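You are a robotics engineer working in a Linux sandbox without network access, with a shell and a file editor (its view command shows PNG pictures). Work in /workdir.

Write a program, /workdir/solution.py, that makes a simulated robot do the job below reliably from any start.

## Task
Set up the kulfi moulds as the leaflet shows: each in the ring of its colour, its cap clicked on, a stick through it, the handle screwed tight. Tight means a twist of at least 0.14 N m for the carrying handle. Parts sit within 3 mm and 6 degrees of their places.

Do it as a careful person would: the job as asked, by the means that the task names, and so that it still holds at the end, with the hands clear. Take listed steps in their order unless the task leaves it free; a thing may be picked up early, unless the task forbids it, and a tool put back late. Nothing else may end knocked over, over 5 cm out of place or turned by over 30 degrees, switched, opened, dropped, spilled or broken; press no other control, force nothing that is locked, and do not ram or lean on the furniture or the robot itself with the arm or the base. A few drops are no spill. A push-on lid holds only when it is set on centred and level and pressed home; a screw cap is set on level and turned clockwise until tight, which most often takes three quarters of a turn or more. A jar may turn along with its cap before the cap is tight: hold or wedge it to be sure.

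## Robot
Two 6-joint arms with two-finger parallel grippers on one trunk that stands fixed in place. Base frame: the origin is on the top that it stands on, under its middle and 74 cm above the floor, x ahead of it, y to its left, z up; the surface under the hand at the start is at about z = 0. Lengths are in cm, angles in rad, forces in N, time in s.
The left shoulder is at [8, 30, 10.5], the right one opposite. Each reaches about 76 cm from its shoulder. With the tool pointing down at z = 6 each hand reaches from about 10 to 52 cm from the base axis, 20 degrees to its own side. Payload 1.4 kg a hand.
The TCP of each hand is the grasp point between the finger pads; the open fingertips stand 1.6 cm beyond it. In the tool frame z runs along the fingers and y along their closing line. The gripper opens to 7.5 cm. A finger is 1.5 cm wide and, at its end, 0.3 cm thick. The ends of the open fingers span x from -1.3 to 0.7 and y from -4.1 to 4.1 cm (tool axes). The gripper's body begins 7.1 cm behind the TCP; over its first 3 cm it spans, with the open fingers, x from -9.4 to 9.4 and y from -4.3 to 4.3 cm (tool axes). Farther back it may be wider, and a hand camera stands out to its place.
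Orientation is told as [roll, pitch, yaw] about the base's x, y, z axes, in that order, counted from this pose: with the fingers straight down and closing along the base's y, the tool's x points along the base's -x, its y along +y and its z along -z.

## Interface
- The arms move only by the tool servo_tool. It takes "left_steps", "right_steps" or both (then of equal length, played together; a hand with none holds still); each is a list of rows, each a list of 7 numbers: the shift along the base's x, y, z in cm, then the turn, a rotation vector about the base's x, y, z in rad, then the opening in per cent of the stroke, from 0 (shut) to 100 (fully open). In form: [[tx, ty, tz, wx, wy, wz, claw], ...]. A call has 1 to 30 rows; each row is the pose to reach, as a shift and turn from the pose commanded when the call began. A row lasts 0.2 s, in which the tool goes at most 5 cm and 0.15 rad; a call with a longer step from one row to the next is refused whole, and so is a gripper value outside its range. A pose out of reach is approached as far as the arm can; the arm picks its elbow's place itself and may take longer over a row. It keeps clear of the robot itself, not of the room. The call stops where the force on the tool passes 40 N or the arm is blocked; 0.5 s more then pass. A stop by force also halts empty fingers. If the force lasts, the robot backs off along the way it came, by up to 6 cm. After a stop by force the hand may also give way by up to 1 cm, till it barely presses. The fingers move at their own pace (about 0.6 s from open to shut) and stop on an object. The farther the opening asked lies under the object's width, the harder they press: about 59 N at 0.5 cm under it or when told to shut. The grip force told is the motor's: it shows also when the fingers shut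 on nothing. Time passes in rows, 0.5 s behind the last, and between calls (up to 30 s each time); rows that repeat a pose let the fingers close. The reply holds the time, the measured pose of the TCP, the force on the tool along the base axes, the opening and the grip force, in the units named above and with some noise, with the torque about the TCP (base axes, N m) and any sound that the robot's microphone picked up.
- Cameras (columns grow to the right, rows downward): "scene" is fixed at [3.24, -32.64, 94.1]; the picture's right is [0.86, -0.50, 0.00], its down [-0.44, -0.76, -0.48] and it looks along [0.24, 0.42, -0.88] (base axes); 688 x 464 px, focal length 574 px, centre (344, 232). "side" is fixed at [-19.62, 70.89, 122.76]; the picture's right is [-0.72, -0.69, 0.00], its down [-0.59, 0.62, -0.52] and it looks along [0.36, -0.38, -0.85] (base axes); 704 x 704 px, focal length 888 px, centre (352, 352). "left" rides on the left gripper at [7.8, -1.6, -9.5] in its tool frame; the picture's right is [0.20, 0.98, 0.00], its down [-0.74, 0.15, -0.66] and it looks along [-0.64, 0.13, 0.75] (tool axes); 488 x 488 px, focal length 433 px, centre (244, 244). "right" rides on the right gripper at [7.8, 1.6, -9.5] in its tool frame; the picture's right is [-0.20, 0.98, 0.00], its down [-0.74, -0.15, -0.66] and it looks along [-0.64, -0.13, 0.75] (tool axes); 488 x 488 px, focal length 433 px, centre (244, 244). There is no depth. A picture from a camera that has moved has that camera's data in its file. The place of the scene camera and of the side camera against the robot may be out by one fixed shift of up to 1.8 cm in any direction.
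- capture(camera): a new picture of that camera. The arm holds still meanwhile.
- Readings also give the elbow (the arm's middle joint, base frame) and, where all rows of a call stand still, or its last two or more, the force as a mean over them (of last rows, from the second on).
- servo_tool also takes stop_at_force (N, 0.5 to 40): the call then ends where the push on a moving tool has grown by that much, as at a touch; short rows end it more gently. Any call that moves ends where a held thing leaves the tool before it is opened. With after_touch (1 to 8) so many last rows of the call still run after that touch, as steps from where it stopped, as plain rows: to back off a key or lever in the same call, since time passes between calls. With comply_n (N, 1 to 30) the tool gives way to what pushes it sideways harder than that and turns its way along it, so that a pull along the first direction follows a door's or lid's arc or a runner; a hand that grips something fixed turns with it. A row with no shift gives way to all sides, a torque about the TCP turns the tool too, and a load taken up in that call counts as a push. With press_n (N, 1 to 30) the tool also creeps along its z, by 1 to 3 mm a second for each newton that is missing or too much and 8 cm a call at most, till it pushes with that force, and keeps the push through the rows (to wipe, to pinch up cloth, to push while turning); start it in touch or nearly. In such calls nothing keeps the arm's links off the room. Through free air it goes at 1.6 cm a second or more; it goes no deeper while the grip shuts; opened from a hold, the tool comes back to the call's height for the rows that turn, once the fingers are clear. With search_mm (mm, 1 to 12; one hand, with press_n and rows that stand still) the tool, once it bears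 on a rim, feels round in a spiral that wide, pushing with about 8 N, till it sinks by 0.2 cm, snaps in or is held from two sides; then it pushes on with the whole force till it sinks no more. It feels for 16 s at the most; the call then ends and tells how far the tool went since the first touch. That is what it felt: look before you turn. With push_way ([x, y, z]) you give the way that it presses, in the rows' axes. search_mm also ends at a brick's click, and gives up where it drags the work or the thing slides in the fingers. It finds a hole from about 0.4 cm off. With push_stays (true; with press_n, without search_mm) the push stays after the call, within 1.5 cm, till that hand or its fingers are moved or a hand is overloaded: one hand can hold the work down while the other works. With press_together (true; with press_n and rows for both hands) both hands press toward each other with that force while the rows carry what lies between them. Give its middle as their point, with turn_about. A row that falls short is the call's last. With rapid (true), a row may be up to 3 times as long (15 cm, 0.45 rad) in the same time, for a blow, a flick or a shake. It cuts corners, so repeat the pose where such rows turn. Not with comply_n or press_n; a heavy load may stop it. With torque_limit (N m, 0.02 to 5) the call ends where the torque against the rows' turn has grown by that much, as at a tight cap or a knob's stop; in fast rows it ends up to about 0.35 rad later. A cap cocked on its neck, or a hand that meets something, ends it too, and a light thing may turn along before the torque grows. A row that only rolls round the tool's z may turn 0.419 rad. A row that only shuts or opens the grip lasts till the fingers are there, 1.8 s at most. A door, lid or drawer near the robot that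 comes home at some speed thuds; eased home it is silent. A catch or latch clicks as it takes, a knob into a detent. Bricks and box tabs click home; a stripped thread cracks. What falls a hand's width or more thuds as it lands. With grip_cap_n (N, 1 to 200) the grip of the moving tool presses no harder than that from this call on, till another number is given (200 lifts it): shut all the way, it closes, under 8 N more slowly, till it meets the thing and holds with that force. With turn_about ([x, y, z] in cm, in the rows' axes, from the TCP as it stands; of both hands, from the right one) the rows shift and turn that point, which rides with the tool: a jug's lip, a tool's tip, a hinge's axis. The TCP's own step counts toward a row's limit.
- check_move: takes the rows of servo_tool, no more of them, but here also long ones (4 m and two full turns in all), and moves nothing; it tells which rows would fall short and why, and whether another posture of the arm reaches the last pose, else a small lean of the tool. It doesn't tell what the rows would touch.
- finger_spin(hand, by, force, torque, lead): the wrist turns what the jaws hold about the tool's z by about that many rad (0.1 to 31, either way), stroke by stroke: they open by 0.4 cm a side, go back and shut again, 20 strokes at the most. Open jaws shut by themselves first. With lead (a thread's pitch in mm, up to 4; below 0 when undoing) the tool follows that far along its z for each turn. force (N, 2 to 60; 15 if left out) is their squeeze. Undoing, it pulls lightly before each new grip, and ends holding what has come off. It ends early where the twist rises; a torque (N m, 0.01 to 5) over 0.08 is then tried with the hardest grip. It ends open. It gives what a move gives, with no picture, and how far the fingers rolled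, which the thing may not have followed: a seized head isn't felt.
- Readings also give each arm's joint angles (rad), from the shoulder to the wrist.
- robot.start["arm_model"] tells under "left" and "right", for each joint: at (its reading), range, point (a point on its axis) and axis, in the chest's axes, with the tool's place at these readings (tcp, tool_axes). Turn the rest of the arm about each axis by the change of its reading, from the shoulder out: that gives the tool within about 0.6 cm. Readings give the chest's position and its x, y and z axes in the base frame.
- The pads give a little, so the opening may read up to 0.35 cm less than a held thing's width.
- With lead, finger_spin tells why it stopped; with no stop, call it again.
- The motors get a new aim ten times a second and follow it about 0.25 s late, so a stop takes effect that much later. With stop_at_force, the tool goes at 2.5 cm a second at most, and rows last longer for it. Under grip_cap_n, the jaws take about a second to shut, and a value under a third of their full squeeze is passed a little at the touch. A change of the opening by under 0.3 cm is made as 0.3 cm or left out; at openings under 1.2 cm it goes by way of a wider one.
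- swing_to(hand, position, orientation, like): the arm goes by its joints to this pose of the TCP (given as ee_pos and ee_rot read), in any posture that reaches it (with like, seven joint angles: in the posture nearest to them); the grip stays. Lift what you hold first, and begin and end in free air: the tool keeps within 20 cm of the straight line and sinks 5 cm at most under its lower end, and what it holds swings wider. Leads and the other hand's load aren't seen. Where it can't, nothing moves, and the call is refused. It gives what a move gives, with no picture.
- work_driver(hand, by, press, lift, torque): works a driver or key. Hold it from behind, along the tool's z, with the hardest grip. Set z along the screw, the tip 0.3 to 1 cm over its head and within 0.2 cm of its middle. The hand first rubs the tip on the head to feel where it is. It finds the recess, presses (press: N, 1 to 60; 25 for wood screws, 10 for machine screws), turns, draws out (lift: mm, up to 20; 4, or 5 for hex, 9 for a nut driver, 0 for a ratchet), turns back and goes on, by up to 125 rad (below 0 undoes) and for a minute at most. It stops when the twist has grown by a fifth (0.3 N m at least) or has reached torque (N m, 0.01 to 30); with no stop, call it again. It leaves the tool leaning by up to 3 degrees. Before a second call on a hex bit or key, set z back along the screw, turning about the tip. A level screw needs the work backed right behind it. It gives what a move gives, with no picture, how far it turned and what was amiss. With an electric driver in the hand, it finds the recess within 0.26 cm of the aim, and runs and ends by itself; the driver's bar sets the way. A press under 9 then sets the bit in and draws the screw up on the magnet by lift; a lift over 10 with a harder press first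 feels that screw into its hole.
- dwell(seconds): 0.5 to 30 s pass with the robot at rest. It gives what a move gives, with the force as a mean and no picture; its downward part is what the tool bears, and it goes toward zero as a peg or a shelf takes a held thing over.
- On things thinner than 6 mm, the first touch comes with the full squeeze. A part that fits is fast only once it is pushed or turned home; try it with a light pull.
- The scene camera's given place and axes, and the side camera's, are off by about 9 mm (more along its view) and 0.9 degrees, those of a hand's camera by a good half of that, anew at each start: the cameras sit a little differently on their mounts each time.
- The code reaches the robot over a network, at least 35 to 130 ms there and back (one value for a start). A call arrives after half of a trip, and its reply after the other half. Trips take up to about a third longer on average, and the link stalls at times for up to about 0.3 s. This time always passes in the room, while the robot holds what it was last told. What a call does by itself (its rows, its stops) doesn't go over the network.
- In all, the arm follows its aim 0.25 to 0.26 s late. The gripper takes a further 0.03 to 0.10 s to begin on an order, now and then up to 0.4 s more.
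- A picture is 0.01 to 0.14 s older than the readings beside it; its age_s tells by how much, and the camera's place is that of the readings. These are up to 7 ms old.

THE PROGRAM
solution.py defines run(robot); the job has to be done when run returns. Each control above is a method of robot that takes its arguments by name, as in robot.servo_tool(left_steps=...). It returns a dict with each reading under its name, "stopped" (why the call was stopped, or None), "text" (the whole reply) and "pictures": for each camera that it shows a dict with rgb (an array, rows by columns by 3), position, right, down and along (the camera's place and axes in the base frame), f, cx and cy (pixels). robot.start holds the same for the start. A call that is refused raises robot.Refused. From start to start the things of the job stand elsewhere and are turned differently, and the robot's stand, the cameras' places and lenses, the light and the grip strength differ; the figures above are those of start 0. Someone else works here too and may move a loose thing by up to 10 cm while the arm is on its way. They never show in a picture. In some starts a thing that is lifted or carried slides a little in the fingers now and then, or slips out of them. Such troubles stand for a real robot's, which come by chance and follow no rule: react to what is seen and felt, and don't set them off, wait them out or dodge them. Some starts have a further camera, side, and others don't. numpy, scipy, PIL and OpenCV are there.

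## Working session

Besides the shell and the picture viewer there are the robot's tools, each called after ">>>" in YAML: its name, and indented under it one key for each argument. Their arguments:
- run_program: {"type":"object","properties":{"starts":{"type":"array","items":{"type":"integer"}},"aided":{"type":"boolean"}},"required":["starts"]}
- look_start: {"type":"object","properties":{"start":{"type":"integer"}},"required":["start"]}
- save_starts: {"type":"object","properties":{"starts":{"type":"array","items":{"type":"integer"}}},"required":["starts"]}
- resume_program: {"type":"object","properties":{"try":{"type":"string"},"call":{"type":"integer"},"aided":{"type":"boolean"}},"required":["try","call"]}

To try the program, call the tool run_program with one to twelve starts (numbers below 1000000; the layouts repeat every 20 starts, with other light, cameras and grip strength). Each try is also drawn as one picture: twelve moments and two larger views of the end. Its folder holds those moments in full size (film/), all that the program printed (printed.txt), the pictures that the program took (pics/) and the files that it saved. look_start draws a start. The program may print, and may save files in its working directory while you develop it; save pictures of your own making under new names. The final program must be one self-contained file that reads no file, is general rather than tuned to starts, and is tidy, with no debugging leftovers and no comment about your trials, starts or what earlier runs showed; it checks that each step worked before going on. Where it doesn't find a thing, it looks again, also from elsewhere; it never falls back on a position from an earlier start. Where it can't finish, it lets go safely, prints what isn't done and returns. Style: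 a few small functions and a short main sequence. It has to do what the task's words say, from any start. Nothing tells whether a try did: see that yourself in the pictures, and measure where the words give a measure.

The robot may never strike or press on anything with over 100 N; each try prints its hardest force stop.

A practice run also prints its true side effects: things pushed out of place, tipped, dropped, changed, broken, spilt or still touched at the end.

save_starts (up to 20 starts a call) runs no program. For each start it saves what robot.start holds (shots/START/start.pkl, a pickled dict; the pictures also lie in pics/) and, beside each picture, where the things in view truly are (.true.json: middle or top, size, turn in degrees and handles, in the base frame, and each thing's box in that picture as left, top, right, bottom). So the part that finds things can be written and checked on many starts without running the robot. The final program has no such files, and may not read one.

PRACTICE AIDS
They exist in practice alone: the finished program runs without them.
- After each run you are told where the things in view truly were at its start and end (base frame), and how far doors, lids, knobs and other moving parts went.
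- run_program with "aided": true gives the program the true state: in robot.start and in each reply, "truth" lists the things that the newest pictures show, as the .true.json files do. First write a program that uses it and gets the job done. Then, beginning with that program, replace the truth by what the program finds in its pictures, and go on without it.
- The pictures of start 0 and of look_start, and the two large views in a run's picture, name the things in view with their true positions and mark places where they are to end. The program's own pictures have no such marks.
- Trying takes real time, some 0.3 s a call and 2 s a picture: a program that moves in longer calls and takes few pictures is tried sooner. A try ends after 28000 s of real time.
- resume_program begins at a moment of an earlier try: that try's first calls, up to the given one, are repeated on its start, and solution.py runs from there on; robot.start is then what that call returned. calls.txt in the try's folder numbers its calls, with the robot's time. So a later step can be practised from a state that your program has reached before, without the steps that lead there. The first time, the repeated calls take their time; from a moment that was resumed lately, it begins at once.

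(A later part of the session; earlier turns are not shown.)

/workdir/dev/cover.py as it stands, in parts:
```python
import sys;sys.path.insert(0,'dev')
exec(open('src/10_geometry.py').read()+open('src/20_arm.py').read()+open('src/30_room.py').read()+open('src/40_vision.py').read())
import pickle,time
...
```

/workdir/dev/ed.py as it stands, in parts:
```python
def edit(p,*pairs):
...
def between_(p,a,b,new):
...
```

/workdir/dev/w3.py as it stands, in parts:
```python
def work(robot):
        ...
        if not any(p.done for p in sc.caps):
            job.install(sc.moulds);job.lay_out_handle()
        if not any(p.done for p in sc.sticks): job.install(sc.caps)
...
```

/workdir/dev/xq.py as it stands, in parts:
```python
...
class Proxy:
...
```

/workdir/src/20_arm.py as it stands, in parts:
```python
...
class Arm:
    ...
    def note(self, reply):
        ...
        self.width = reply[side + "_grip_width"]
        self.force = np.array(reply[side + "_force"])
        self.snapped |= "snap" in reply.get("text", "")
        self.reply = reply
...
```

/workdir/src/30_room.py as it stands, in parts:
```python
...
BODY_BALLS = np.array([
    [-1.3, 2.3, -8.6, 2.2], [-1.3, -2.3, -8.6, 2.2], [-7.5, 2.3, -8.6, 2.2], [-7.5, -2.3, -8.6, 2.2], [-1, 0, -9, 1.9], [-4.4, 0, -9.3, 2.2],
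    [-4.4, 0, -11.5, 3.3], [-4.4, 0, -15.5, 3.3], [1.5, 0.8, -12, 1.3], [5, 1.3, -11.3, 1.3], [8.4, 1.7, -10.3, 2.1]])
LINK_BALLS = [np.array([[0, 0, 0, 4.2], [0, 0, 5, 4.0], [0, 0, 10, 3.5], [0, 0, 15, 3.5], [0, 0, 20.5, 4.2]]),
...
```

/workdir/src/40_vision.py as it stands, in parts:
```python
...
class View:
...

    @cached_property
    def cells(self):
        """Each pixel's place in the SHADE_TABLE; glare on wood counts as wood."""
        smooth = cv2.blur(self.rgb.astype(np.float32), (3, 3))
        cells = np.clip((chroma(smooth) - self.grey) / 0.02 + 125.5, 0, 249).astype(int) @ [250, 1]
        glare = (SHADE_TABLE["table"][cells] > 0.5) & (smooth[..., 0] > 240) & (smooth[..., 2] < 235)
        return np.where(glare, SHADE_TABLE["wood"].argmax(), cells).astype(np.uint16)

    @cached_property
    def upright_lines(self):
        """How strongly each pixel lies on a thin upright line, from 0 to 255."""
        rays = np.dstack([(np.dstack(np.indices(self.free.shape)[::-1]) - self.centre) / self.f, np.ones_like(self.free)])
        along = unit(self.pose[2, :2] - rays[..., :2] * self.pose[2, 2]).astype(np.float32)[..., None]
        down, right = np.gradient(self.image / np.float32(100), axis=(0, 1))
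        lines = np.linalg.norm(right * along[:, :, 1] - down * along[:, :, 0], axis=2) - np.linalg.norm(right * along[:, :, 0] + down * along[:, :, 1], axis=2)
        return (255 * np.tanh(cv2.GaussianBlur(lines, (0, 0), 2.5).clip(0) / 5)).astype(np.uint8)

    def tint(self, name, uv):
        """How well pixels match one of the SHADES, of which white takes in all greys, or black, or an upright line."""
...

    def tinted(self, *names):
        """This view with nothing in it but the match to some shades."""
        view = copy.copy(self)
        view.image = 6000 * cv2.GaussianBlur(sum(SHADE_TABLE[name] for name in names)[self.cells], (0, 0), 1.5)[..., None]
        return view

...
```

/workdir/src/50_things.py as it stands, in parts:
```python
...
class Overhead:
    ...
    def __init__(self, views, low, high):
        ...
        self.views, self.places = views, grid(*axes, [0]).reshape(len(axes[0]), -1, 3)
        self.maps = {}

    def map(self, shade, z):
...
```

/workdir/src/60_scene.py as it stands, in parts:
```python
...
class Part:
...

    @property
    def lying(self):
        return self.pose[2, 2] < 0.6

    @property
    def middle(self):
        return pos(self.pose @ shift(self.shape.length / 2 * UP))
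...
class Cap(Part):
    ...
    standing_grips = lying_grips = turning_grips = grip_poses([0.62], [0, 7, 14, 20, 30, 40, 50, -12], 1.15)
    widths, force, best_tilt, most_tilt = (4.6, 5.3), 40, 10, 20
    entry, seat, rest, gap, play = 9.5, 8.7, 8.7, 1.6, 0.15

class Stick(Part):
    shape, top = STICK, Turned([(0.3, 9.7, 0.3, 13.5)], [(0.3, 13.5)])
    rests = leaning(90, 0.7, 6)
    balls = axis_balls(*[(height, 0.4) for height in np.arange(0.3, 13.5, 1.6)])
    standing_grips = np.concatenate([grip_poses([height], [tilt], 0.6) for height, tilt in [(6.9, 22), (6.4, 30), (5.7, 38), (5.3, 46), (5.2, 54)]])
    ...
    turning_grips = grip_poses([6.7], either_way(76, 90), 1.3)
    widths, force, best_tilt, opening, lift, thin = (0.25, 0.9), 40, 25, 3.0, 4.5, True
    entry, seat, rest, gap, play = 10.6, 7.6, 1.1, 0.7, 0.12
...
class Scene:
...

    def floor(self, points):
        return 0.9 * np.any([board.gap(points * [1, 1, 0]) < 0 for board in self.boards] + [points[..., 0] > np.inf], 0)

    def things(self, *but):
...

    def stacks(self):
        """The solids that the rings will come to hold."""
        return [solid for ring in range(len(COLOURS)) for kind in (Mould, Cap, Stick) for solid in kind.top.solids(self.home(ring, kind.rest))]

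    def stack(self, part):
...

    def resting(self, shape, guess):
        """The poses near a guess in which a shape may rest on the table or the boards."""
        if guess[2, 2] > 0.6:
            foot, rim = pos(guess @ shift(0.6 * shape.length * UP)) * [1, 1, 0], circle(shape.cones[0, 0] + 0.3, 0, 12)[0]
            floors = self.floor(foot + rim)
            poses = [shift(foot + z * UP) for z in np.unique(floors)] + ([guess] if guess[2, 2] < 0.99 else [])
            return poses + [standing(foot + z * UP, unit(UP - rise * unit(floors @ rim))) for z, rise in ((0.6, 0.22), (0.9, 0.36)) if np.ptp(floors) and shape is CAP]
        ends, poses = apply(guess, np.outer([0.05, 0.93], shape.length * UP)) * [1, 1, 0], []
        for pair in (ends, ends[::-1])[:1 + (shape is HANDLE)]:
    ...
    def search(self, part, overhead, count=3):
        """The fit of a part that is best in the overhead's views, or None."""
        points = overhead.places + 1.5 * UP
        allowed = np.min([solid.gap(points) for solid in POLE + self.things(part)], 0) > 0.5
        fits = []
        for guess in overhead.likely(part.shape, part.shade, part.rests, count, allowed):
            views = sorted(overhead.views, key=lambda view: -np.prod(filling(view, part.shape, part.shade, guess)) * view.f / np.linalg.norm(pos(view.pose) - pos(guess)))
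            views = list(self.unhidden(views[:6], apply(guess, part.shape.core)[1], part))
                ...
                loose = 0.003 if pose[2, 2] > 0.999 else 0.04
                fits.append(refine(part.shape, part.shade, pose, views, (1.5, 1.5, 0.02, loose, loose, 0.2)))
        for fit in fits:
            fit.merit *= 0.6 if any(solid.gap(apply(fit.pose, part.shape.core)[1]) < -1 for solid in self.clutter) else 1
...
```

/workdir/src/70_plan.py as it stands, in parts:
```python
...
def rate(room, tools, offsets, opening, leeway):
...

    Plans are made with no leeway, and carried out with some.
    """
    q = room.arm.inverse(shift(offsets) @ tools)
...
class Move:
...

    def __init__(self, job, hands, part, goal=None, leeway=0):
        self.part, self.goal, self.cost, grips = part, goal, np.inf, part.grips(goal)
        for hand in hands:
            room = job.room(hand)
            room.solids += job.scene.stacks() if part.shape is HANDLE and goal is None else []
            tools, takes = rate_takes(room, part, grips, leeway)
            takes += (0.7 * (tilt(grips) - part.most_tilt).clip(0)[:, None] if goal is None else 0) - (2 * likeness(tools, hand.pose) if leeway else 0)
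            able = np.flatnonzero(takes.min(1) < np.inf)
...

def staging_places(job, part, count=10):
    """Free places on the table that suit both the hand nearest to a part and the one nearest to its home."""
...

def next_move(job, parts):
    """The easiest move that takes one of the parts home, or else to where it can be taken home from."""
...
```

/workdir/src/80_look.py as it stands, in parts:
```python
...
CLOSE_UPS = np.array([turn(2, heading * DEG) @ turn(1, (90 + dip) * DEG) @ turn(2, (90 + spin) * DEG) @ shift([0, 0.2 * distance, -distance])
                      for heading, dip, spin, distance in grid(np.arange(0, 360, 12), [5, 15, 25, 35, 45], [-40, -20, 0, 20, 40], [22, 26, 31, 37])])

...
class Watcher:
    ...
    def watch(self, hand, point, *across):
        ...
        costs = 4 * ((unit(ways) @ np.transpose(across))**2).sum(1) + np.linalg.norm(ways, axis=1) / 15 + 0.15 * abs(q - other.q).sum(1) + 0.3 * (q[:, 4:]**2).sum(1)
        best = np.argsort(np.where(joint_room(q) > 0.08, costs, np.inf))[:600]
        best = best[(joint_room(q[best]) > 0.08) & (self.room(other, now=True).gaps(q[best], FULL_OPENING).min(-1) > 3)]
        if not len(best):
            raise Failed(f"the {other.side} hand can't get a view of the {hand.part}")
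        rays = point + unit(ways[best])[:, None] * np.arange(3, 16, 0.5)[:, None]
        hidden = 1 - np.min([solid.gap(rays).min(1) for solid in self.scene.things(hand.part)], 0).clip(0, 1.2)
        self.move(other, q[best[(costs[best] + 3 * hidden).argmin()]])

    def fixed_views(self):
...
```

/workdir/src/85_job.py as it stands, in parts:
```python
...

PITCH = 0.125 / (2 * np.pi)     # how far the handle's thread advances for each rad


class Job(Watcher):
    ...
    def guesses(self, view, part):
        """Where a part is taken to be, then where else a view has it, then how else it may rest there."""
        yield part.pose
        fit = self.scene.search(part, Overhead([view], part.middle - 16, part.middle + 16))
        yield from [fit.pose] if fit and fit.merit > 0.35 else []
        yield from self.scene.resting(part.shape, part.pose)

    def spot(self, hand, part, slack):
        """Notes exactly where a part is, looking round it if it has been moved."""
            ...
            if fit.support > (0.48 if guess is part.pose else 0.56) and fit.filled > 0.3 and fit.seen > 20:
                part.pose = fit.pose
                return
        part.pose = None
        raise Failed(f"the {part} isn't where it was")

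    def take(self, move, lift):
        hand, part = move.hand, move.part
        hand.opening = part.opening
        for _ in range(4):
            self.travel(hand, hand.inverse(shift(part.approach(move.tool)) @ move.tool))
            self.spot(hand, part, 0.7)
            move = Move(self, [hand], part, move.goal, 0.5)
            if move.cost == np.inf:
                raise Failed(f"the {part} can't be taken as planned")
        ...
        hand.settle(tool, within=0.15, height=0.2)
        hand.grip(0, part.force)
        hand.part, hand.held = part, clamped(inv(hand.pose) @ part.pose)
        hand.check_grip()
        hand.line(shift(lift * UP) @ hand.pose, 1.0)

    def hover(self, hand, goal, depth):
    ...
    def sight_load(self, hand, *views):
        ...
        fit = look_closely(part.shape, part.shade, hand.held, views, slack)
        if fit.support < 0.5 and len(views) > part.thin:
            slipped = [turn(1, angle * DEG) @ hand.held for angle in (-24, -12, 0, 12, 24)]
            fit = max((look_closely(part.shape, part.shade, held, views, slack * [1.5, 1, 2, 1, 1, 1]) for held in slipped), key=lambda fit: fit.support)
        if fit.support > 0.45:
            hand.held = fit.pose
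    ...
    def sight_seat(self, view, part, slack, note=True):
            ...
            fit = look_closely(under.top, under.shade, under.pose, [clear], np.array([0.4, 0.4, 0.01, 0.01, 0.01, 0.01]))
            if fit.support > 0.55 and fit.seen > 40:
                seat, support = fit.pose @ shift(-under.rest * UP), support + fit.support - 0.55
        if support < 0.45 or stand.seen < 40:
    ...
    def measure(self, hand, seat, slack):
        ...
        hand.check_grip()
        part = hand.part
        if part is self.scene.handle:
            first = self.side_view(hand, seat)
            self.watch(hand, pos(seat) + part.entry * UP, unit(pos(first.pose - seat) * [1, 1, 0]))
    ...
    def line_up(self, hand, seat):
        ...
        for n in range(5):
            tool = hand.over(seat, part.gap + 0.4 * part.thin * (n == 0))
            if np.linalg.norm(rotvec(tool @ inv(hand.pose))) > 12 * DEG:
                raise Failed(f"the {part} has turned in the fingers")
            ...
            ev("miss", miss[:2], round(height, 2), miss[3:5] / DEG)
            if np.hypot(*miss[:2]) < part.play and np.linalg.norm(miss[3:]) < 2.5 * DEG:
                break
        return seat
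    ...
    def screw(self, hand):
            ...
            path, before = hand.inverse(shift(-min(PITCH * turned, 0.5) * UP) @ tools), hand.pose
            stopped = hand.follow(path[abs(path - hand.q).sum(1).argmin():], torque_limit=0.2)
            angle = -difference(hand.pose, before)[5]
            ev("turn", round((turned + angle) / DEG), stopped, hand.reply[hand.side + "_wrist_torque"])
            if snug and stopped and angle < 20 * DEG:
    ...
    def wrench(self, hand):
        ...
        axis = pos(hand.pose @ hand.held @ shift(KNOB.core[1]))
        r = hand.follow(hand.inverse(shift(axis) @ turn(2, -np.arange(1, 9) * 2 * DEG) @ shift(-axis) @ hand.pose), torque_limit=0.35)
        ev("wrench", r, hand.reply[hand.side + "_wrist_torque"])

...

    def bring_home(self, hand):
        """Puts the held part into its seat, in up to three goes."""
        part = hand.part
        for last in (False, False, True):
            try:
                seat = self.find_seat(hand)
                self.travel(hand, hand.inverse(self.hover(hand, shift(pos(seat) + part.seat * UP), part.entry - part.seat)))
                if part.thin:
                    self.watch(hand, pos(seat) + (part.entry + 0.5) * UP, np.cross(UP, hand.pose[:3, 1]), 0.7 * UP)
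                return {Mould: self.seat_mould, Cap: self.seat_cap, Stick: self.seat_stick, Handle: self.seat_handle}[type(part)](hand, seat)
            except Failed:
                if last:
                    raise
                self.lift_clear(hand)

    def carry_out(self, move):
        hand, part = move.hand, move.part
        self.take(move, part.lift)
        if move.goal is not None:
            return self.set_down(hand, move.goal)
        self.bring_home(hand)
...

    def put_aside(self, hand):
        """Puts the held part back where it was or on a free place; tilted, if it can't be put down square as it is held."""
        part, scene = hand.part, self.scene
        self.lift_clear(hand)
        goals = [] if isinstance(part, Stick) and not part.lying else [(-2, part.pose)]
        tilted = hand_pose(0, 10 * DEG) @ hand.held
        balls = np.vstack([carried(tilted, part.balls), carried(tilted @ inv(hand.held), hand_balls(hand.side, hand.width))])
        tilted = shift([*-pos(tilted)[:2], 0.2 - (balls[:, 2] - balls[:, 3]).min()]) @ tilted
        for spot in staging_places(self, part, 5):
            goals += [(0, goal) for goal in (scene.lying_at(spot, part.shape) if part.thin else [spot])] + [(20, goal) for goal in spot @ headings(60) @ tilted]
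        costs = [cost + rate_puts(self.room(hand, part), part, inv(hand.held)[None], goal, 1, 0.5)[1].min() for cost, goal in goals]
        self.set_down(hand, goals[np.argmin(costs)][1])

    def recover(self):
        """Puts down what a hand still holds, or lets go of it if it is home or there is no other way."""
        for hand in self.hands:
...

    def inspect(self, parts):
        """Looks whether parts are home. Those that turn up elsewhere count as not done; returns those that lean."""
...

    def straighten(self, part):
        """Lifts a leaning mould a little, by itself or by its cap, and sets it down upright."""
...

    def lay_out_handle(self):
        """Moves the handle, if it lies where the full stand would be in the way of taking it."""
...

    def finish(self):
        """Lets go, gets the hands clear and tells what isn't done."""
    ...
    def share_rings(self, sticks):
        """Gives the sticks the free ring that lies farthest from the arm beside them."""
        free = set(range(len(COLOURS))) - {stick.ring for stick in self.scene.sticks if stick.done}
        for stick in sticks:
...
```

```bash
cd /workdir; rm -rf /tmp/src_029; cp -r src /tmp/src_029; cat dev/ed.py; cat > /tmp/e1.py <<'E'
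exec(open('/workdir/dev/ed.py').read())
edit('/workdir/src/20_arm.py',
 ('''        self.force = np.array(reply[side + "_force"])
''','''        self.force, self.torque = np.array(reply[side + "_force"]), np.array(reply[side + "_wrist_torque"])
'''))
edit('/workdir/src/30_room.py',
 ('''[-1, 0, -9, 1.9], [-4.4, 0, -9.3, 2.2],
    [-4.4, 0, -11.5, 3.3],''','''[-1, 0, -9, 1.9], [-4.4, 0, -9.3, 2.2],
    [-7.7, 0, -8.9, 1.9], [-4.4, 2.4, -8.9, 1.9], [-4.4, -2.4, -8.9, 1.9], [-4.4, 0, -11.5, 3.3],'''))
edit('/workdir/src/60_scene.py',
 ('''    def floor(self, points):
        return 0.9 * np.any([board.gap(points * [1, 1, 0]) < 0 for board in self.boards] + [points[..., 0] > np.inf], 0)
''','''    def overhang(self, points):
        """How far points lie beyond the edge of the nearest board."""
        beyond = [np.moveaxis(abs(apply(board.back, points)) - board.half, -1, 0) for board in self.boards]
        return np.min([corner_gap(x, y) for x, y, _ in beyond] + [np.full(points.shape[:-1], 99)], 0)

    def floor(self, points):
        return 0.9 * (self.overhang(points) < 0)
'''),
 ('''            foot, rim = pos(guess @ shift(0.6 * shape.length * UP)) * [1, 1, 0], circle(shape.cones[0, 0] + 0.3, 0, 12)[0]
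            floors = self.floor(foot + rim)
            poses = [shift(foot + z * UP) for z in np.unique(floors)] + ([guess] if guess[2, 2] < 0.99 else [])
            return poses + [standing(foot + z * UP, unit(UP - rise * unit(floors @ rim))) for z, rise in ((0.6, 0.22), (0.9, 0.36)) if np.ptp(floors) and shape is CAP]
''','''            foot, radius = pos(guess @ shift(0.6 * shape.length * UP)) * [1, 1, 0], shape.cones[0, 0]
            beyond, *slope = self.overhang(foot + 0.5 * np.eye(4, 3, -1))
            poses = [shift(foot + z * UP) for z, able in ((0.9, beyond < 0.7), (0, beyond > radius - 0.7)) if able]
            if shape is CAP and -0.7 < beyond < radius + 0.3:
                poses += [standing(foot + z * UP, unit(UP + rise * unit(slope - beyond))) for z, rise in ((0.6, 0.22), (0.9, 0.36))]
            return poses + ([guess] if guess[2, 2] < 0.99 else [])
'''),
 ('''    widths, force, best_tilt, most_tilt = (4.6, 5.3), 40, 10, 20
''','''    widths, force, best_tilt, most_tilt, opening = (4.6, 5.3), 40, 10, 20, 7.0
'''),
 ('''(0.25, 0.9), 40, 25, 3.0, 4.5, True''','''(0.25, 0.9), 40, 25, 3.0, 5.3, True'''),
)
edit('/workdir/src/70_plan.py',
 ('''    Plans are made with no leeway, and carried out with some.
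''','''    Plans are made with as little leeway as will do, and carried out with some more.
'''),
 ('''    def __init__(self, job, hands, part, goal=None, leeway=0):
        self.part, self.goal, self.cost, grips = part, goal, np.inf, part.grips(goal)
''','''    def __init__(self, job, hands, part, goal=None, leeway=0, under_way=False):
        self.part, self.goal, self.leeway, self.cost, grips = part, goal, leeway, np.inf, part.grips(goal)
'''),
 ('''(2 * likeness(tools, hand.pose) if leeway else 0)''','''2 * under_way * likeness(tools, hand.pose)'''),
)
between_('/workdir/src/70_plan.py','def next_move(job, parts):','XXXXEND','') if False else None
s=open('/workdir/src/70_plan.py').read();s=s[:s.index('def next_move(job, parts):')]
s+='''def options(job, parts, leeway):
    """Moves that take one of the parts home, or else to where it can be taken home from, each with what it costs in all."""
    def plan(part, goal=None):
        return Move(job, job.hands, part, goal, leeway)

    found = [(move.cost - 6, move) for move in map(plan, parts)]
    for part in parts if min(cost for cost, _ in found) > 3 else []:
        spots = list(staging_places(job, part))
        moves = [plan(part, spot) for spot in spots if not part.thin]
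        found += [(move.cost / 2 + plan(placed(part, move.goal)).cost, move) for move in moves if move.cost < np.inf]
        if part.lying and min(cost for cost, _ in found) > 15:
            for spot, move in ((spot, plan(part, lying)) for spot in spots[:3] for lying in job.scene.lying_at(spot, part.shape)):
                if move.cost < np.inf:
                    turned = placed(part, move.goal)
                    found.append((5 + move.cost / 2 + min(plan(turned).cost, np.inf if part.thin else plan(turned, spot).cost), move))
    return found


def next_move(job, parts):
    for leeway in (0, 0.3, 0.6):
        cost, move = min(options(job, parts, leeway), key=lambda option: option[0])
        if cost < np.inf:
            return move
    raise Failed(f"no way to take the {parts[0]} home")
'''
open('/workdir/src/70_plan.py','w').write(s)
edit('/workdir/src/80_look.py',
 ('''grid(np.arange(0, 360, 12), [5, 15, 25, 35, 45], [-40, -20, 0, 20, 40], [22, 26, 31, 37])''','''grid(np.arange(0, 360, 12), [5, 15, 25, 35, 45, 55], [-60, -40, -20, 0, 20, 40, 60], [22, 26, 31, 37, 44])'''),
 ('''        best = np.argsort(np.where(joint_room(q) > 0.08, costs, np.inf))[:600]
        best = best[(joint_room(q[best]) > 0.08) & (self.room(other, now=True).gaps(q[best], FULL_OPENING).min(-1) > 3)]
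        if not len(best):
            raise Failed(f"the {other.side} hand can't get a view of the {hand.part}")
        rays = point + unit(ways[best])[:, None] * np.arange(3, 16, 0.5)[:, None]
        hidden = 1 - np.min([solid.gap(rays).min(1) for solid in self.scene.things(hand.part)], 0).clip(0, 1.2)
        self.move(other, q[best[(costs[best] + 3 * hidden).argmin()]])
''','''        best = np.argsort(np.where(joint_room(q) > 0.05, costs, np.inf))[:1000]
        gaps = self.room(other, now=True).gaps(q[best], FULL_OPENING).min(-1)
        rays = point + unit(ways[best])[:, None] * np.arange(3, 16, 0.5)[:, None]
        hidden = 1 - np.min([solid.gap(rays).min(1) for solid in self.scene.things(hand.part)], 0).clip(0, 1.2)
        able = (joint_room(q[best]) > 0.05) & (gaps > 1.5)
        for k in best[able][np.argsort((costs[best] + 3 * hidden + 1.5 * (3.2 - gaps).clip(0))[able])[:20:3]]:
            with suppress(Failed):
                return self.move(other, q[k])
        raise Failed(f"the {other.side} hand can't get a view of the {hand.part}")
'''))
edit('/workdir/src/85_job.py',
 ('''        yield part.pose
        fit = self.scene.search(part, Overhead([view], part.middle - 16, part.middle + 16))
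        yield from [fit.pose] if fit and fit.merit > 0.35 else []
        yield from self.scene.resting(part.shape, part.pose)
''','''        yield part.pose
        if part.shown is not STICK_IN_HOLDER:
            fit = self.scene.search(part, Overhead([view], part.middle - 16, part.middle + 16))
            yield from [fit.pose] if fit and fit.merit > 0.35 else []
            yield from self.scene.resting(part.shape, part.pose)
'''),
 ('''                part.pose = fit.pose
                return
        part.pose = None
''','''                hole = 3.5 * UP
                part.pose = shift(pos(fit.pose @ shift(hole)) - hole) if part.shown is STICK_IN_HOLDER else fit.pose
                return
        part.pose = None
'''),
 ('''            move = Move(self, [hand], part, move.goal, 0.5)
''','''            move = Move(self, [hand], part, move.goal, leeway, under_way=True)
'''),
 ('''        hand, part = move.hand, move.part
        hand.opening = part.opening
''','''        hand, part, leeway = move.hand, move.part, move.leeway + 0.35
        hand.opening = part.opening
'''),
 ('''        hand.grip(0, part.force)
        hand.part, hand.held = part, clamped(inv(hand.pose) @ part.pose)
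        hand.check_grip()
        hand.line(shift(lift * UP) @ hand.pose, 1.0)
''','''        if np.linalg.norm(pos(tool) - pos(hand.pose)) > 0.8:
            hand.line(shift(part.approach(tool)) @ tool, 1.0)
            raise Failed(f"something is in the way of taking the {part}")
        hand.grip(0, part.force)
        hand.part, hand.held = part, clamped(inv(hand.pose) @ part.pose)
        hand.check_grip()
        hand.line(shift(lift * UP) @ hand.pose, 1.0)
        if part.shown is STICK_IN_HOLDER and (hand.force[2] < -5.5 or np.linalg.norm(hand.torque) > 0.25):
            hand.line(tool, 0.5)
            self.let_go(hand)
            raise Failed("the stick jams in its holder")
'''),
 ('''        if fit.support < 0.5 and len(views) > part.thin:
            slipped = [turn(1, angle * DEG) @ hand.held for angle in (-24, -12, 0, 12, 24)]
            fit = max((look_closely(part.shape, part.shade, held, views, slack * [1.5, 1, 2, 1, 1, 1]) for held in slipped), key=lambda fit: fit.support)
''','''        if fit.support < 0.66 and len(views) > part.thin:
            slipped = [look_closely(part.shape, part.shade, held, views, slack * [1.2, 1, 2, 1, 1, 1]) for held in headings_about_pads @ hand.held]
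            best = max(slipped, key=lambda fit: fit.support * (1 + fit.filled))
            fit = best if best.support * (1 + best.filled) > 1.1 * fit.support * (1 + fit.filled) else fit
'''.replace('headings_about_pads','SLIPS')),
 ('''PITCH = 0.125 / (2 * np.pi)     # how far the handle's thread advances for each rad
''','''PITCH = 0.125 / (2 * np.pi)     # how far the handle's thread advances for each rad
SLIPS = turn(1, np.arange(-36, 37, 9) * DEG)     # how a part may turn between the pads
'''),
 ('''            if fit.support > 0.55 and fit.seen > 40:
''','''            if fit.support > 0.55 and fit.seen > 55 and fit.filled > 0.5:
'''),
 ('''            tool = hand.over(seat, part.gap + 0.4 * part.thin * (n == 0))
''','''            trial = part.thin and n == 0
            tool = hand.over(seat, part.gap + 1.2 * trial)
'''),
 ('''            if np.hypot(*miss[:2]) < part.play and np.linalg.norm(miss[3:]) < 2.5 * DEG:
''','''            if np.hypot(*miss[:2]) < part.play and np.linalg.norm(miss[3:]) < 2.5 * DEG and not trial:
'''),
 ('''        part = hand.part
        for _ in range(4):
            seat, foot =''','''        part = hand.part
        for _ in range(3):
            seat, foot ='''),
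)
E
python3 /tmp/e1.py; cat dev/lib.py | head -30; cat dev/t_plan.py
```

```text
def edit(p,*pairs):
    p='/workdir/'+p;s=open(p).read()
    for a,b in pairs:
        assert a in s,(p,a)
        s=s.replace(a,b)
    open(p,'w').write(s)
def between_(p,a,b,new):
    p='/workdir/'+p;s=open(p).read();i=s.index(a);j=s.index(b,i) if b else len(s);open(p,'w').write(s[:i]+new+s[j:])
import glob,pickle,sys,time,json
sys.path.insert(0,'/workdir/dev')
for f in sorted(glob.glob('/workdir/src/[1-8]*.py')): exec(compile(open(f).read(),f,'exec'),globals())
from PIL import Image
from mont import mont
np.set_printoptions(precision=2,suppress=True,linewidth=170)
STARTS=(0,1,3,5,7,9,12,14)
def log(r): return pickle.load(open(f'/workdir/runs/{r}/log.pkl','rb'))
def calls(r): return pickle.load(open(f'/workdir/runs/{r}/calls.pkl','rb'))
def start(s): return pickle.load(open(f'/workdir/shots/{s}/start.pkl','rb'))
def readpose(rd,side):
    p=shift(rd[side+'_ee_pos']);p[:3,:3]=Rotation.from_euler('xyz',rd[side+'_ee_rot']).as_matrix();return p@turn(1,np.pi)
def draw(v,items,k=2,crop=None,mask=False,size=None):
    im=v.rgb.copy()
    if mask: im[v.free<.5]=im[v.free<.5]//2+np.array([0,0,60],np.uint8)
    im=cv2.resize(im,None,fx=k,fy=k,interpolation=cv2.INTER_CUBIC);U=[]
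    for it in items:
        shape,pose=it[:2];col=it[2] if len(it)>2 else (255,0,0)
        u=(v.pixels(apply(pose,shape.outline(pos(inv(pose)@v.pose))[0]))+.5)*k-.5;U.append(u)
        for p in u:
            if abs(p).max()<5000: cv2.circle(im,tuple(np.round(p).astype(int).tolist()),1 if k>1.5 else 0,col,-1)
    im=Image.fromarray(im)
    if crop is not None:
        u=U[0];c=(u.max(0)+u.min(0))/2;r=np.ptp(u,axis=0).max()/2*crop;im=im.crop((c[0]-r,c[1]-r,c[0]+r,c[1]+r))
    if size: im=im.resize((size,size),Image.LANCZOS)
    return im
def label(im,t):
    from PIL import ImageDraw
    ImageDraw.Draw(im).text((3,3),t,fill=(255,255,0));return im
def alltruth(s):
exec(open('/workdir/dev/off.py').read())
for r,ks in(('027_start0',(0,7,8,11)),('027_start28',(7,12))):
  for k in ks:
    job=offline(r,k);sc=job.scene
    for p in sc.parts: p.failed_tools=()
    left=[p for p in sc.moulds if not p.done] or ([sc.handle] if k==7 else [p for p in sc.caps if not p.done])
    if left[0].pose is None: continue
    t=time.time();m=next_move(job,left);print(r,k,m.part,m.hand.side,round(m.cost,1),tilt(m.tool).round(),m.goal is not None and pos(m.goal),round(time.time()-t,1))
    m.part.failed_tools+=(m.tool,);m=Move(job,[m.hand],m.part,m.goal,.5);print('   ',round(m.cost,1),tilt(m.tool).round())Traceback (most recent call last):
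  File "/tmp/e1.py", line 2, in <module>
    edit('/workdir/src/20_arm.py',
    ~~~~^^^^^^^^^^^^^^^^^^^^^^^^^^
     ('''        self.force = np.array(reply[side + "_force"])
     ^^^^^^^^^^^^^^^^^^^^^^^^^^^^^^^^^^^^^^^^^^^^^^^^^^^^^^^^^
    ''','''        self.force, self.torque = np.array(reply[side + "_force"]), np.array(reply[side + "_wrist_torque"])
    ^^^^^^^^^^^^^^^^^^^^^^^^^^^^^^^^^^^^^^^^^^^^^^^^^^^^^^^^^^^^^^^^^^^^^^^^^^^^^^^^^^^^^^^^^^^^^^^^^^^^^^^^^^^^^^^^^^
    '''))
    ^^^^^
  File "<string>", line 2, in edit
FileNotFoundError: [Errno 2] No such file or directory: '/workdir//workdir/src/20_arm.py'
```

```bash
cd /workdir; sed -i "s#edit('/workdir/#edit('#" /tmp/e1.py; python3 /tmp/e1.py; cat > /tmp/e2.py <<'E'
exec(open('/workdir/dev/ed.py').read())
between_('src/85_job.py','    def bring_home(self, hand):','    def carry_out(','''    def bring_home(self, hand):
        """Puts the held part into its seat, in up to three goes."""
        part, scene = hand.part, self.scene
        for last in (False, False, True):
            try:
                seat = self.find_seat(hand)
                self.travel(hand, hand.inverse(self.hover(hand, shift(pos(seat) + part.seat * UP), part.entry - part.seat)))
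                if part.thin:
                    self.watch(hand, pos(seat) + (part.entry + 0.5) * UP, np.cross(UP, hand.pose[:3, 1]), 0.7 * UP)
                return {Mould: self.seat_mould, Cap: self.seat_cap, Stick: self.seat_stick, Handle: self.seat_handle}[type(part)](hand, seat)
            except Failed:
                if last:
                    raise
            self.lift_clear(hand)
            if isinstance(part, Stick):
                part.ring = min(scene.free_rings, key=lambda ring: (ring - part.ring - 1) % len(COLOURS))
            if scene.under(part):
                self.sight_home(scene.under(part), self.stand_views())

''')
between_('src/85_job.py','    def put_aside(self, hand):','    def recover(','''    def put_aside(self, hand):
        """Puts the held part back where it was or on a free place; tilted, if it can't be put down square as it is held."""
        part, scene = hand.part, self.scene
        self.lift_clear(hand)
        goals, room = [] if part.shown is STICK_IN_HOLDER else [(-2, part.pose)], self.room(hand, part)
        for spot in staging_places(self, part, 5):
            goals += [(0, goal) for goal in (scene.lying_at(spot, part.shape) if part.thin else [spot])]
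            for tool in hand_pose(0, np.array([-35, -15, 10]) * DEG):
                balls = carried(tool, np.vstack([hand.load, hand_balls(hand.side, hand.width)]))
                tilted = shift([*-placed(part, tool @ hand.held).middle[:2], 0.2 - (balls[:, 2] - balls[:, 3]).min()]) @ tool @ hand.held
                goals += [(15 + 20 * abs(tilted[2, 2] - (not part.thin)), goal) for goal in spot @ headings(60) @ tilted]
        costs = [cost + rate_puts(room, part, inv(hand.held)[None], goal, 1, 0.5)[1].min() for cost, goal in goals]
        self.set_down(hand, goals[np.argmin(costs)][1])

''')
between_('src/85_job.py','    def inspect(self, parts):','    def straighten(','''    def sight_home(self, part, views):
        """Notes how a part stands in its place. Returns how far its top is off, or None if the views don't show it there."""
        home, top = self.scene.home(part.ring, part.rest), shift(part.shape.length * UP)
        clear = list(self.scene.unhidden(views, apply(home, part.top.core)[1], *self.scene.stack(part)))
        fit = look_closely(part.top, part.shade, home, clear, np.array([0.8, 0.8, 0.3, 0.03, 0.03, 0.01]))
        ev("inspect", part, round(fit.support, 2), round(fit.filled, 2), pos(fit.pose @ top - home @ top))
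        if fit.support < 0.45 or fit.filled < 0.3:
            return None
        if not part.thin:
            part.pose = shift((part.rest - pos(fit.pose)[2]) * UP) @ fit.pose
        return np.linalg.norm(pos(part.pose @ top - home @ top)[:2])

    def inspect(self, parts):
        """Looks whether parts are home. Those that turn up elsewhere count as not done; returns those that lean."""
        views = self.stand_views()
        offsets = {part: self.sight_home(part, views) for part in parts}
        missing = [part for part in parts if offsets[part] is None]
        for part in missing:
            part.done, part.pose = False, None
        self.find(missing, [])
        for part in missing:
            if part.pose is None:
                self.scene.note_home(part)
        return [part for part in parts if part not in missing and not part.thin and offsets[part] > 0.3]

''')
edit('src/85_job.py',('''        free = set(range(len(COLOURS))) - {stick.ring for stick in self.scene.sticks if stick.done}
''',''),('max(free, key','max(self.scene.free_rings, key'),
('''        r = hand.follow(''','''        hand.follow('''),('ev("wrench", r, hand.reply[hand.side + "_wrist_torque"])','ev("wrench", hand.torque)'),('hand.reply[hand.side + "_wrist_torque"]','hand.torque'))
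edit('src/60_scene.py',('''    @property
    def tops(self):''','''    @property
    def free_rings(self):
        return set(range(len(COLOURS))) - {stick.ring for stick in self.sticks if stick.done}

    @property
    def tops(self):'''))
E
python3 /tmp/e2.py; cat > dev/t_np3.py <<'E'
exec(open('/workdir/dev/off.py').read())
for run in sys.argv[1:]:
    job=offline(run,-2);sc=job.scene
    part=[p for p in sc.caps if not p.done][0]
    for pose in sc.resting(CAP,shift(pos(part.pose))):
        part.pose=pose;t=time.time()
        try: m=next_move(job,[part]);print(run,pos(pose),pose[:3,2],m.hand.side,m.leeway,round(m.cost,1),tilt(m.tool).round(),m.goal is not None and pos(m.goal),round(time.time()-t,1))
        except Failed as e: print(run,pos(pose),e)
E
python3 dev/t_np3.py 029_start24 029_start45 029_start55
```

```text
029_start24 [ 21.29 -13.03   0.9 ] [0. 0. 1.] left 0 2.9 14.0 False 0.1
029_start45 [39.29 -3.98  0.9 ] [0. 0. 1.] left 0.6 15.9 30.0 [16.    3.15  0.  ] 2.2
029_start55 [14.97  0.72  0.9 ] [0. 0. 1.] left 0 3.2 7.0 False 0.1
```

```bash
cd /workdir; cat > dev/t_hem.py <<'E'
exec(open('/workdir/dev/off.py').read())
np.set_printoptions(precision=1,suppress=True,linewidth=200)
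seen=set()
for r in sorted(glob.glob('/workdir/runs/02[5-9]*'))[::-1]:
    r=r.split('/')[-1];lay=int(r.split('start')[1])%20
    try: job=offline(r,0)
    except Exception as e: continue
    if lay in seen or job.scene.spots is None or any(m.done for m in job.scene.moulds): continue
    seen.add(lay);sc=job.scene;out=[]
    st=[solid for ring in range(6) for kind in (Mould,Cap) for solid in kind.top.solids(sc.home(ring,kind.rest))]
    for cap in sc.caps:
        if cap.pose is None: out.append('--');continue
        cap.pose=sc.resting(CAP,cap.pose)[0] if cap.pose[2,2]>.99 else cap.pose
        a=[];b=[]
        for h in job.hands:
            room=job.room(h);a.append(rate_takes(room,cap,cap.standing_grips,0)[1].min());room.solids+=st;b.append(rate_takes(room,cap,cap.standing_grips,0)[1].min())
        out.append(f'{min(a):.1f}/{min(b):.1f}')
    print(lay,r,pos(sc.stand)[:2],out)
E
python3 dev/t_hem.py
```

```text
15 029_start55 [27.8 16. ] ['1.6/1.6', '2.4/2.4', '1.6/1.6', '1.7/2.0', '2.6/2.6', '3.6/3.6']
9 029_start49 [28.1 21. ] ['3.1/3.1', '2.4/2.4', '1.7/1.7', '2.2/2.2', '1.6/1.6', '1.7/1.7']
5 029_start45 [33.  11.1] ['1.5/1.5', '3.9/3.9', '1.5/1.5', '3.9/inf', '1.7/1.7', '2.2/2.2']
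0 029_start40 [33. 21.] ['1.7/1.7', '4.7/4.7', '1.2/1.2', '2.6/2.6', '1.6/1.6', '3.5/3.5']
13 029_start33 [27.9 21.1] ['4.1/4.1', '1.9/1.9', '1.5/1.5', '2.2/3.1', '1.1/1.1', '2.2/2.2']
7 029_start27 [30.  15.7] ['2.1/2.1', '3.2/3.2', '1.7/1.7', '2.8/2.8', '2.8/2.8', '2.6/2.6']
6 029_start26 [32.8 10.8] ['1.5/1.5', 'inf/inf', '1.7/1.7', '1.7/1.9', '2.6/2.6', '3.4/3.4']
4 029_start24 [38.3 20.1] ['1.7/1.7', '2.9/2.9', '1.7/1.7', '1.7/1.7', '1.5/1.5', '1.7/1.7']
2 029_start22 [33.1 10.9] ['1.6/1.6', '3.3/3.3', '1.7/1.7', '2.9/3.0', '1.5/1.5', '2.8/2.8']
12 028_start32 [31.5 15.2] ['1.5/1.5', '1.9/1.9', '1.3/1.3', '1.7/2.0', '1.6/1.6', '2.8/2.8']
11 028_start31 [27.9 21.1] ['1.5/1.5', '3.6/3.6', '1.6/1.6', '2.2/2.2', '2.0/2.0', '2.0/2.0']
8 027_start28 [33.1 21.1] ['2.1/2.1', '4.2/4.2', '1.7/1.7', '1.7/1.9', '2.7/2.7', '1.8/1.8']
```

```bash
cd /workdir; cat > dev/t_hem2.py <<'E'
exec(open('/workdir/dev/off.py').read())
np.set_printoptions(precision=2,suppress=True,linewidth=200)
job=offline('029_start26',0);sc=job.scene;cap=sc.caps[1];print(pos(cap.pose),cap.pose[:3,2],pos(sc.holder[0].pose),[(pos(c.pose),c.half) for c in sc.clutter])
grips=grip_poses([0.62],[-25,-12,0,7,14,20,30,40,50,60],1.15)
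for h in job.hands:
    room=job.room(h);tools=squared(cap.pose)@SPINS@grips[:,None];way=cap.approach(tools)
    q=h.inverse(shift(np.array([0*way,way/2,way,0*way+5.5*UP]))@tools);ok=joint_room(q).min(0)>.06
    for k in range(len(grips)):
        if ok[k].any():
            g=room.gaps(q[:,k][:,ok[k]],7.).min(0);b=g.min(-1).argmax();j=np.argsort(g[b])[:2]
            print(h.side,tilt(grips[k]).round(),ok[k].sum(),g[b][j],[pos(room.solids[x-1].pose) for x in j])
E
python3 dev/t_hem2.py
```

```text
[45.06 -3.53  0.89] [0.17 0.22 0.96] [ 42.47 -13.57   2.19] [(array([26.5 , 62.81,  0.  ]), array([5.5, 8. , 2.5], dtype=float32)), (array([26.5 , 62.81,  0.  ]), array([ 6.5,  9. , 11. ], dtype=float32)), (array([ 57.75, -42.44,   0.  ]), array([4.75, 9.75, 2.5 ], dtype=float32)), (array([ 57.75, -42.44,   0.  ]), array([ 5.75, 10.75, 11.  ], dtype=float32))]
left 25.0 4 [-1.27 -1.14] [array([40.47, -8.56,  7.64]), array([44.47, -8.57,  7.64])]
left 20.0 7 [-0.44 -0.39] [array([44.47, -8.57,  7.64]), array([ 42.47, -13.57,   2.19])]
left 30.0 13 [-0.19  0.65] [array([58.78,  8.66, 12.78]), array([ 30. ,   0. , -10.5])]
left 40.0 15 [-0.57 -0.11] [array([58.78,  8.66, 12.78]), array([ 30. ,   0. , -10.5])]
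left 50.0 15 [-1.12 -1.01] [array([ 42.47, -13.57,   2.19]), array([32.8 , 10.81,  2.5 ])]
left 60.0 15 [-1.11 -1.04] [array([ 42.47, -13.57,   2.19]), array([32.8 , 10.81,  2.5 ])]
right 30.0 7 [-0.02  0.58] [array([ 42.47, -13.57,   2.19]), array([44.47, -8.57,  7.64])]
right 40.0 11 [-0.42 -0.2 ] [array([44.47, -8.57,  7.64]), array([40.47, -8.56,  7.64])]
right 50.0 12 [-0.9  -0.57] [array([44.47, -8.57,  7.64]), array([ 42.47, -13.57,   2.19])]
right 60.0 13 [-1.5  -1.46] [array([40.47, -8.56,  7.64]), array([ 42.47, -13.57,   2.19])]
```

```bash
cd /workdir; cat > /tmp/e3.py <<'E'
exec(open('/workdir/dev/ed.py').read())
edit('src/60_scene.py',('''    def stacks(self):
        """The solids that the rings will come to hold."""
        return [solid for ring in range(len(COLOURS)) for kind in (Mould, Cap, Stick) for solid in kind.top.solids(self.home(ring, kind.rest))]
''','''    def stacks(self, part):
        """The solids that the rings may hold by the time that a part is taken home."""
        kinds = [] if part.done else {Cap: [Mould, Cap], Handle: [Mould, Cap, Stick]}.get(type(part), [])
        return [solid for ring in range(len(COLOURS)) for kind in kinds for solid in kind.top.solids(self.home(ring, kind.rest))]
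'''))
edit('src/70_plan.py',('''job.scene.stacks() if part.shape is HANDLE and goal is None else []''','''job.scene.stacks(part) if goal is None else []'''),
('''def staging_places(''','''def hemmed_in(job, part):
    """Whether the filled stand would leave no good way to take a part."""
    rooms = [Room(hand, job.room(hand).solids + job.scene.stacks(part)) for hand in job.hands]
    return part.pose is not None and min(rate_takes(room, part, part.grips(None), 0)[1].min() for room in rooms) > 9


def staging_places('''))
between_('src/85_job.py','    def lay_out_handle(self):','    def finish(','''    def lay_out(self, parts):
        """Moves the parts that can't be taken home from where they lie."""
        for part in parts:
            try:
                checkpoint(self)
                move = self.next_move([part])
                if move.goal is not None:
                    self.attempt(move)
            except Failed:
                self.recover()

''')
edit('dev/w3.py',('''            job.install(sc.moulds);job.lay_out_handle()''','''            if not any(p.done for p in sc.moulds): job.lay_out([cap for cap in sc.caps if hemmed_in(job,cap)])
            job.install(sc.moulds);job.lay_out([sc.handle])'''))
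E
python3 /tmp/e3.py; cat > dev/t_stick.py <<'E'
exec(open('/workdir/dev/off.py').read())
def Q(o,s):
    P=shift(o[s+'_ee_pos']);P[:3,:3]=Rotation.from_euler('xyz',o[s+'_ee_rot']).as_matrix();return inverse(BASES[s],P@turn(1,np.pi))
def views_of(job,run,lg,ns):
    out=[]
    for n in ns:
        p=lg['pics'][n]
        if p['cam'] not in('left','right'): continue
        for h in job.hands: h.q=Q(p['read'],h.side);h.width=p['read'][h.side+'_grip_width']
        pic=dict(p['pic']);pic['rgb']=np.array(Image.open(picfile(run,lg,n)).convert('RGB'))
        out.append(job.look(job.hands[p['cam']=='right'],pic))
    return out
if __name__=='__main__' and len(sys.argv)>1:
    run,k=sys.argv[1],int(sys.argv[2]);job=offline(run,k);lg=L(run);sc=job.scene;views=views_of(job,run,lg,range(int(sys.argv[3]),int(sys.argv[4])+1))
    for s in sc.sticks:
        if not s.done: s.pose=None
    for s in [s for s in sc.sticks if not s.done]:
        t=time.time();f=sc.search(s,job.overhead(views));print(f and (round(f.merit,2),round(f.support,2),f.seen,placed(s,f.pose).middle,f.pose[:3,2]),round(time.time()-t,1))
        s.pose=f and f.pose
    print([(x['centre'],x['tilt']) for x in lg['pics'][int(sys.argv[4])]['truth'] if 'stick' in x['name'] and x['tilt']>20])
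    o=job.overhead([sc.bare(v) for v in views]) if hasattr(sc,'bare') else None
    if o: m=o.map('line',1.0);Image.fromarray((255*m[...,0]/(m[...,1]+.08)).astype(np.uint8)).resize((m.shape[1]*5,m.shape[0]*5)).save('/workdir/v/m.png')
E
python3 dev/t_stick.py 029_start27 25 158 177; python3 dev/t_stick.py 029_start22 24 219 230
```

```text
(np.float64(0.47), np.float64(0.52), np.int64(364), array([12.77, -3.97,  1.3 ]), array([-0.01, -1.  ,  0.01])) 0.7
(np.float64(0.36), np.float64(0.49), np.int64(274), array([41.27, 44.29,  1.23]), array([-0.01, -1.  ,  0.01])) 0.6
[([22.4, -0.3, 1.2], 90), ([27.7, 2.3, 3.7], 68)]
(np.float64(0.52), np.float64(0.58), np.int64(201), array([45.3 , -1.85,  0.28]), array([-1.  ,  0.01, -0.  ])) 0.6
(np.float64(0.5), np.float64(0.56), np.int64(296), array([29.45, -1.72,  0.31]), array([ 1.  , -0.01,  0.  ])) 0.6
(np.float64(0.14), np.float64(0.52), np.int64(116), array([22.68, -8.46,  0.61]), array([ 0.  , -1.  ,  0.05])) 0.6
[([26.7, -4.5, 1.2], 90), ([18.8, 6.6, 0.3], 90), ([52.4, -15.7, 0.3], 90), ([38.7, 8.4, 7.8], 25)]
```

```bash
cd /workdir; cat > /tmp/e4.py <<'E'
exec(open('/workdir/dev/ed.py').read())
between_('src/40_vision.py','    def tint(self, name, uv):','    def tinted(','''    @cached_property
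    def thin_lines(self):
        """How strongly each pixel lies on a thin light or dark line, from 0 to 255."""
        closed, opened = (cv2.morphologyEx(self.image, way, np.ones((13, 13))).astype(np.float32) for way in (cv2.MORPH_CLOSE, cv2.MORPH_OPEN))
        lines = np.maximum(closed - self.image, self.image - opened).max(-1) / closed.max(-1)
        return (255 * np.tanh((cv2.GaussianBlur(lines, (0, 0), 1.5) - 0.012).clip(0) / 0.04)).astype(np.uint8)

    def tint(self, name, uv):
        """How well pixels match one of the SHADES, of which white takes in all greys, or black, an upright line or a thin line of wood."""
        if name == "black":
            light = self.image[::8, ::8][self.free[::8, ::8] > 0].max(-1)
            return self.tint("white", uv) * (3.2 - 4 / np.median(np.r_[light, 1]) * sample(self.image, uv).max(-1)).clip(0, 1)
        if name == "thin wood":
            return self.tint("wood", uv) * sample(self.thin_lines, uv) / 255
        return sample(self.upright_lines, uv) / 255 if name == "upright" else SHADE_TABLE[name][sample(self.cells, uv, cv2.INTER_NEAREST)]

''')
edit('src/60_scene.py',('''    def resting(self, shape, guess):''','''    def bare(self, view):
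        """The view without the fixtures and the boards' edges, which look much like lying sticks."""
        rims = [apply(board.pose, np.array([[1, 1, 1], [-1, 1, 1], [-1, -1, 1], [1, -1, 1], [1, 1, 1]]) * board.half) for board in self.boards]
        edges = [rod(a, b, 0.6) for rim in rims for a, b in zip(rim, rim[1:])]
        return view.without([solid.corners for solid in edges + self.things(*self.parts)])

    def resting(self, shape, guess):'''),
('''        points = overhead.places + 1.5 * UP
        allowed = np.min([solid.gap(points) for solid in POLE + self.things(part)], 0) > 0.5
        fits = []
        for guess in overhead.likely(part.shape, part.shade, part.rests, count, allowed):
''','''        points, shade, fits = overhead.places + 1.5 * UP, part.shade, []
        allowed = np.min([solid.gap(points) for solid in POLE + self.things(part)], 0) > 0.5
        if part.shape is STICK:
            overhead, shade = Overhead([self.bare(view) for view in overhead.views], *overhead.bounds), "thin wood"
        for guess in overhead.likely(part.shape, shade, part.rests, count, allowed):
'''),
('''                fits.append(refine(part.shape, part.shade, pose, views, (1.5, 1.5, 0.02, loose, loose, 0.2)))
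''','''                fit = refine(part.shape, shade, pose, views, (1.5, 1.5, 0.02, loose, loose, 0.2))
                fits.append(fit)
'''),
('''        self.maps = {}
''','''        self.bounds, self.maps = (low, high), {}
'''),
('''    rests = leaning(90, 0.7, 6)
''','''    rests = leaning(90, 0.3, 5)[:36] + leaning(90, 1.2, 5)[:36]
'''))
edit('src/40_vision.py',('''        view.image = 6000 * cv2.GaussianBlur(sum(SHADE_TABLE[name] for name in names)[self.cells], (0, 0), 1.5)[..., None]
''','''        uv = np.dstack(np.indices(self.free.shape)[::-1])
        view.image = 6000 * cv2.GaussianBlur(np.float32(sum(self.tint(name, uv) for name in names)), (0, 0), 1.5)[..., None]
''')) if False else None
E
python3 /tmp/e4.py; sed -i "s/o.map('line',1.0)/o.map('thin wood',1.0)/" dev/t_stick.py; grep -n "def tinted" -A6 src/40_vision.py
```

```text
88:    def tinted(self, *names):
89-        """This view with nothing in it but the match to some shades."""
90-        view = copy.copy(self)
91-        view.image = 6000 * cv2.GaussianBlur(sum(SHADE_TABLE[name] for name in names)[self.cells], (0, 0), 1.5)[..., None]
92-        return view
93-
94-    def without(self, solids, margin=3):Traceback (most recent call last):
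  File "/tmp/e4.py", line 19, in <module>
    edit('src/60_scene.py',('''    def resting(self, shape, guess):''','''    def bare(self, view):
    ~~~~^^^^^^^^^^^^^^^^^^^^^^^^^^^^^^^^^^^^^^^^^^^^^^^^^^^^^^^^^^^^^^^^^^^^^^^^^^^^^^^^^^^^^^^^^^^
            """The view without the fixtures and the boards' edges, which look much like lying sticks."""
            ^^^^^^^^^^^^^^^^^^^^^^^^^^^^^^^^^^^^^^^^^^^^^^^^^^^^^^^^^^^^^^^^^^^^^^^^^^^^^^^^^^^^^^^^^^^^^
    ...<23 lines>...
    ''','''    rests = leaning(90, 0.3, 5)[:36] + leaning(90, 1.2, 5)[:36]
    ^^^^^^^^^^^^^^^^^^^^^^^^^^^^^^^^^^^^^^^^^^^^^^^^^^^^^^^^^^^^^^^^^^^^^^
    '''))
    ^^^^^
  File "<string>", line 4, in edit
AssertionError: ('/workdir/src/60_scene.py', '        self.maps = {}\n')
```

```bash
cd /workdir; python3 - <<'E'
s=open('/tmp/e4.py').read()
i=s.index("between_(");j=s.index("edit('src/60_scene.py'")
s=s[:i]+s[j:]
s=s.replace("""('''        self.maps = {}
''','''        self.bounds, self.maps = (low, high), {}
'''),
""","").replace(" if False else None","")
s+="""
edit('src/50_things.py',('''        self.maps = {}
''','''        self.bounds, self.maps = (low, high), {}
'''))
"""
exec(s)
E
python3 dev/t_stick.py 029_start22 24 219 230; python3 dev/t_stick.py 029_start27 25 158 177; 
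```

```text
(np.float64(0.0), np.float64(0.24), np.int64(25), array([ 59.9 , -22.33,   0.3 ]), array([ 0.8, -0.6, -0. ])) 0.9
(np.float64(0.0), np.float64(0.0), np.int64(0), array([ 29.67, -23.16,   1.2 ]), array([-1., -0.,  0.])) 0.9
(np.float64(0.44), np.float64(0.63), np.int64(153), array([18.82,  6.36,  0.38]), array([ 0.5 , -0.87,  0.01])) 1.0
[([26.7, -4.5, 1.2], 90), ([18.8, 6.6, 0.3], 90), ([52.4, -15.7, 0.3], 90), ([38.7, 8.4, 7.8], 25)]
(np.float64(0.49), np.float64(0.55), np.int64(291), array([22.13, -0.24,  0.25]), array([-0.59, -0.8 ,  0.  ])) 1.3
(np.float64(0.41), np.float64(0.58), np.int64(132), array([24.36,  2.57,  0.38]), array([-0.55, -0.83,  0.02])) 1.2
[([22.4, -0.3, 1.2], 90), ([27.7, 2.3, 3.7], 68)]
```

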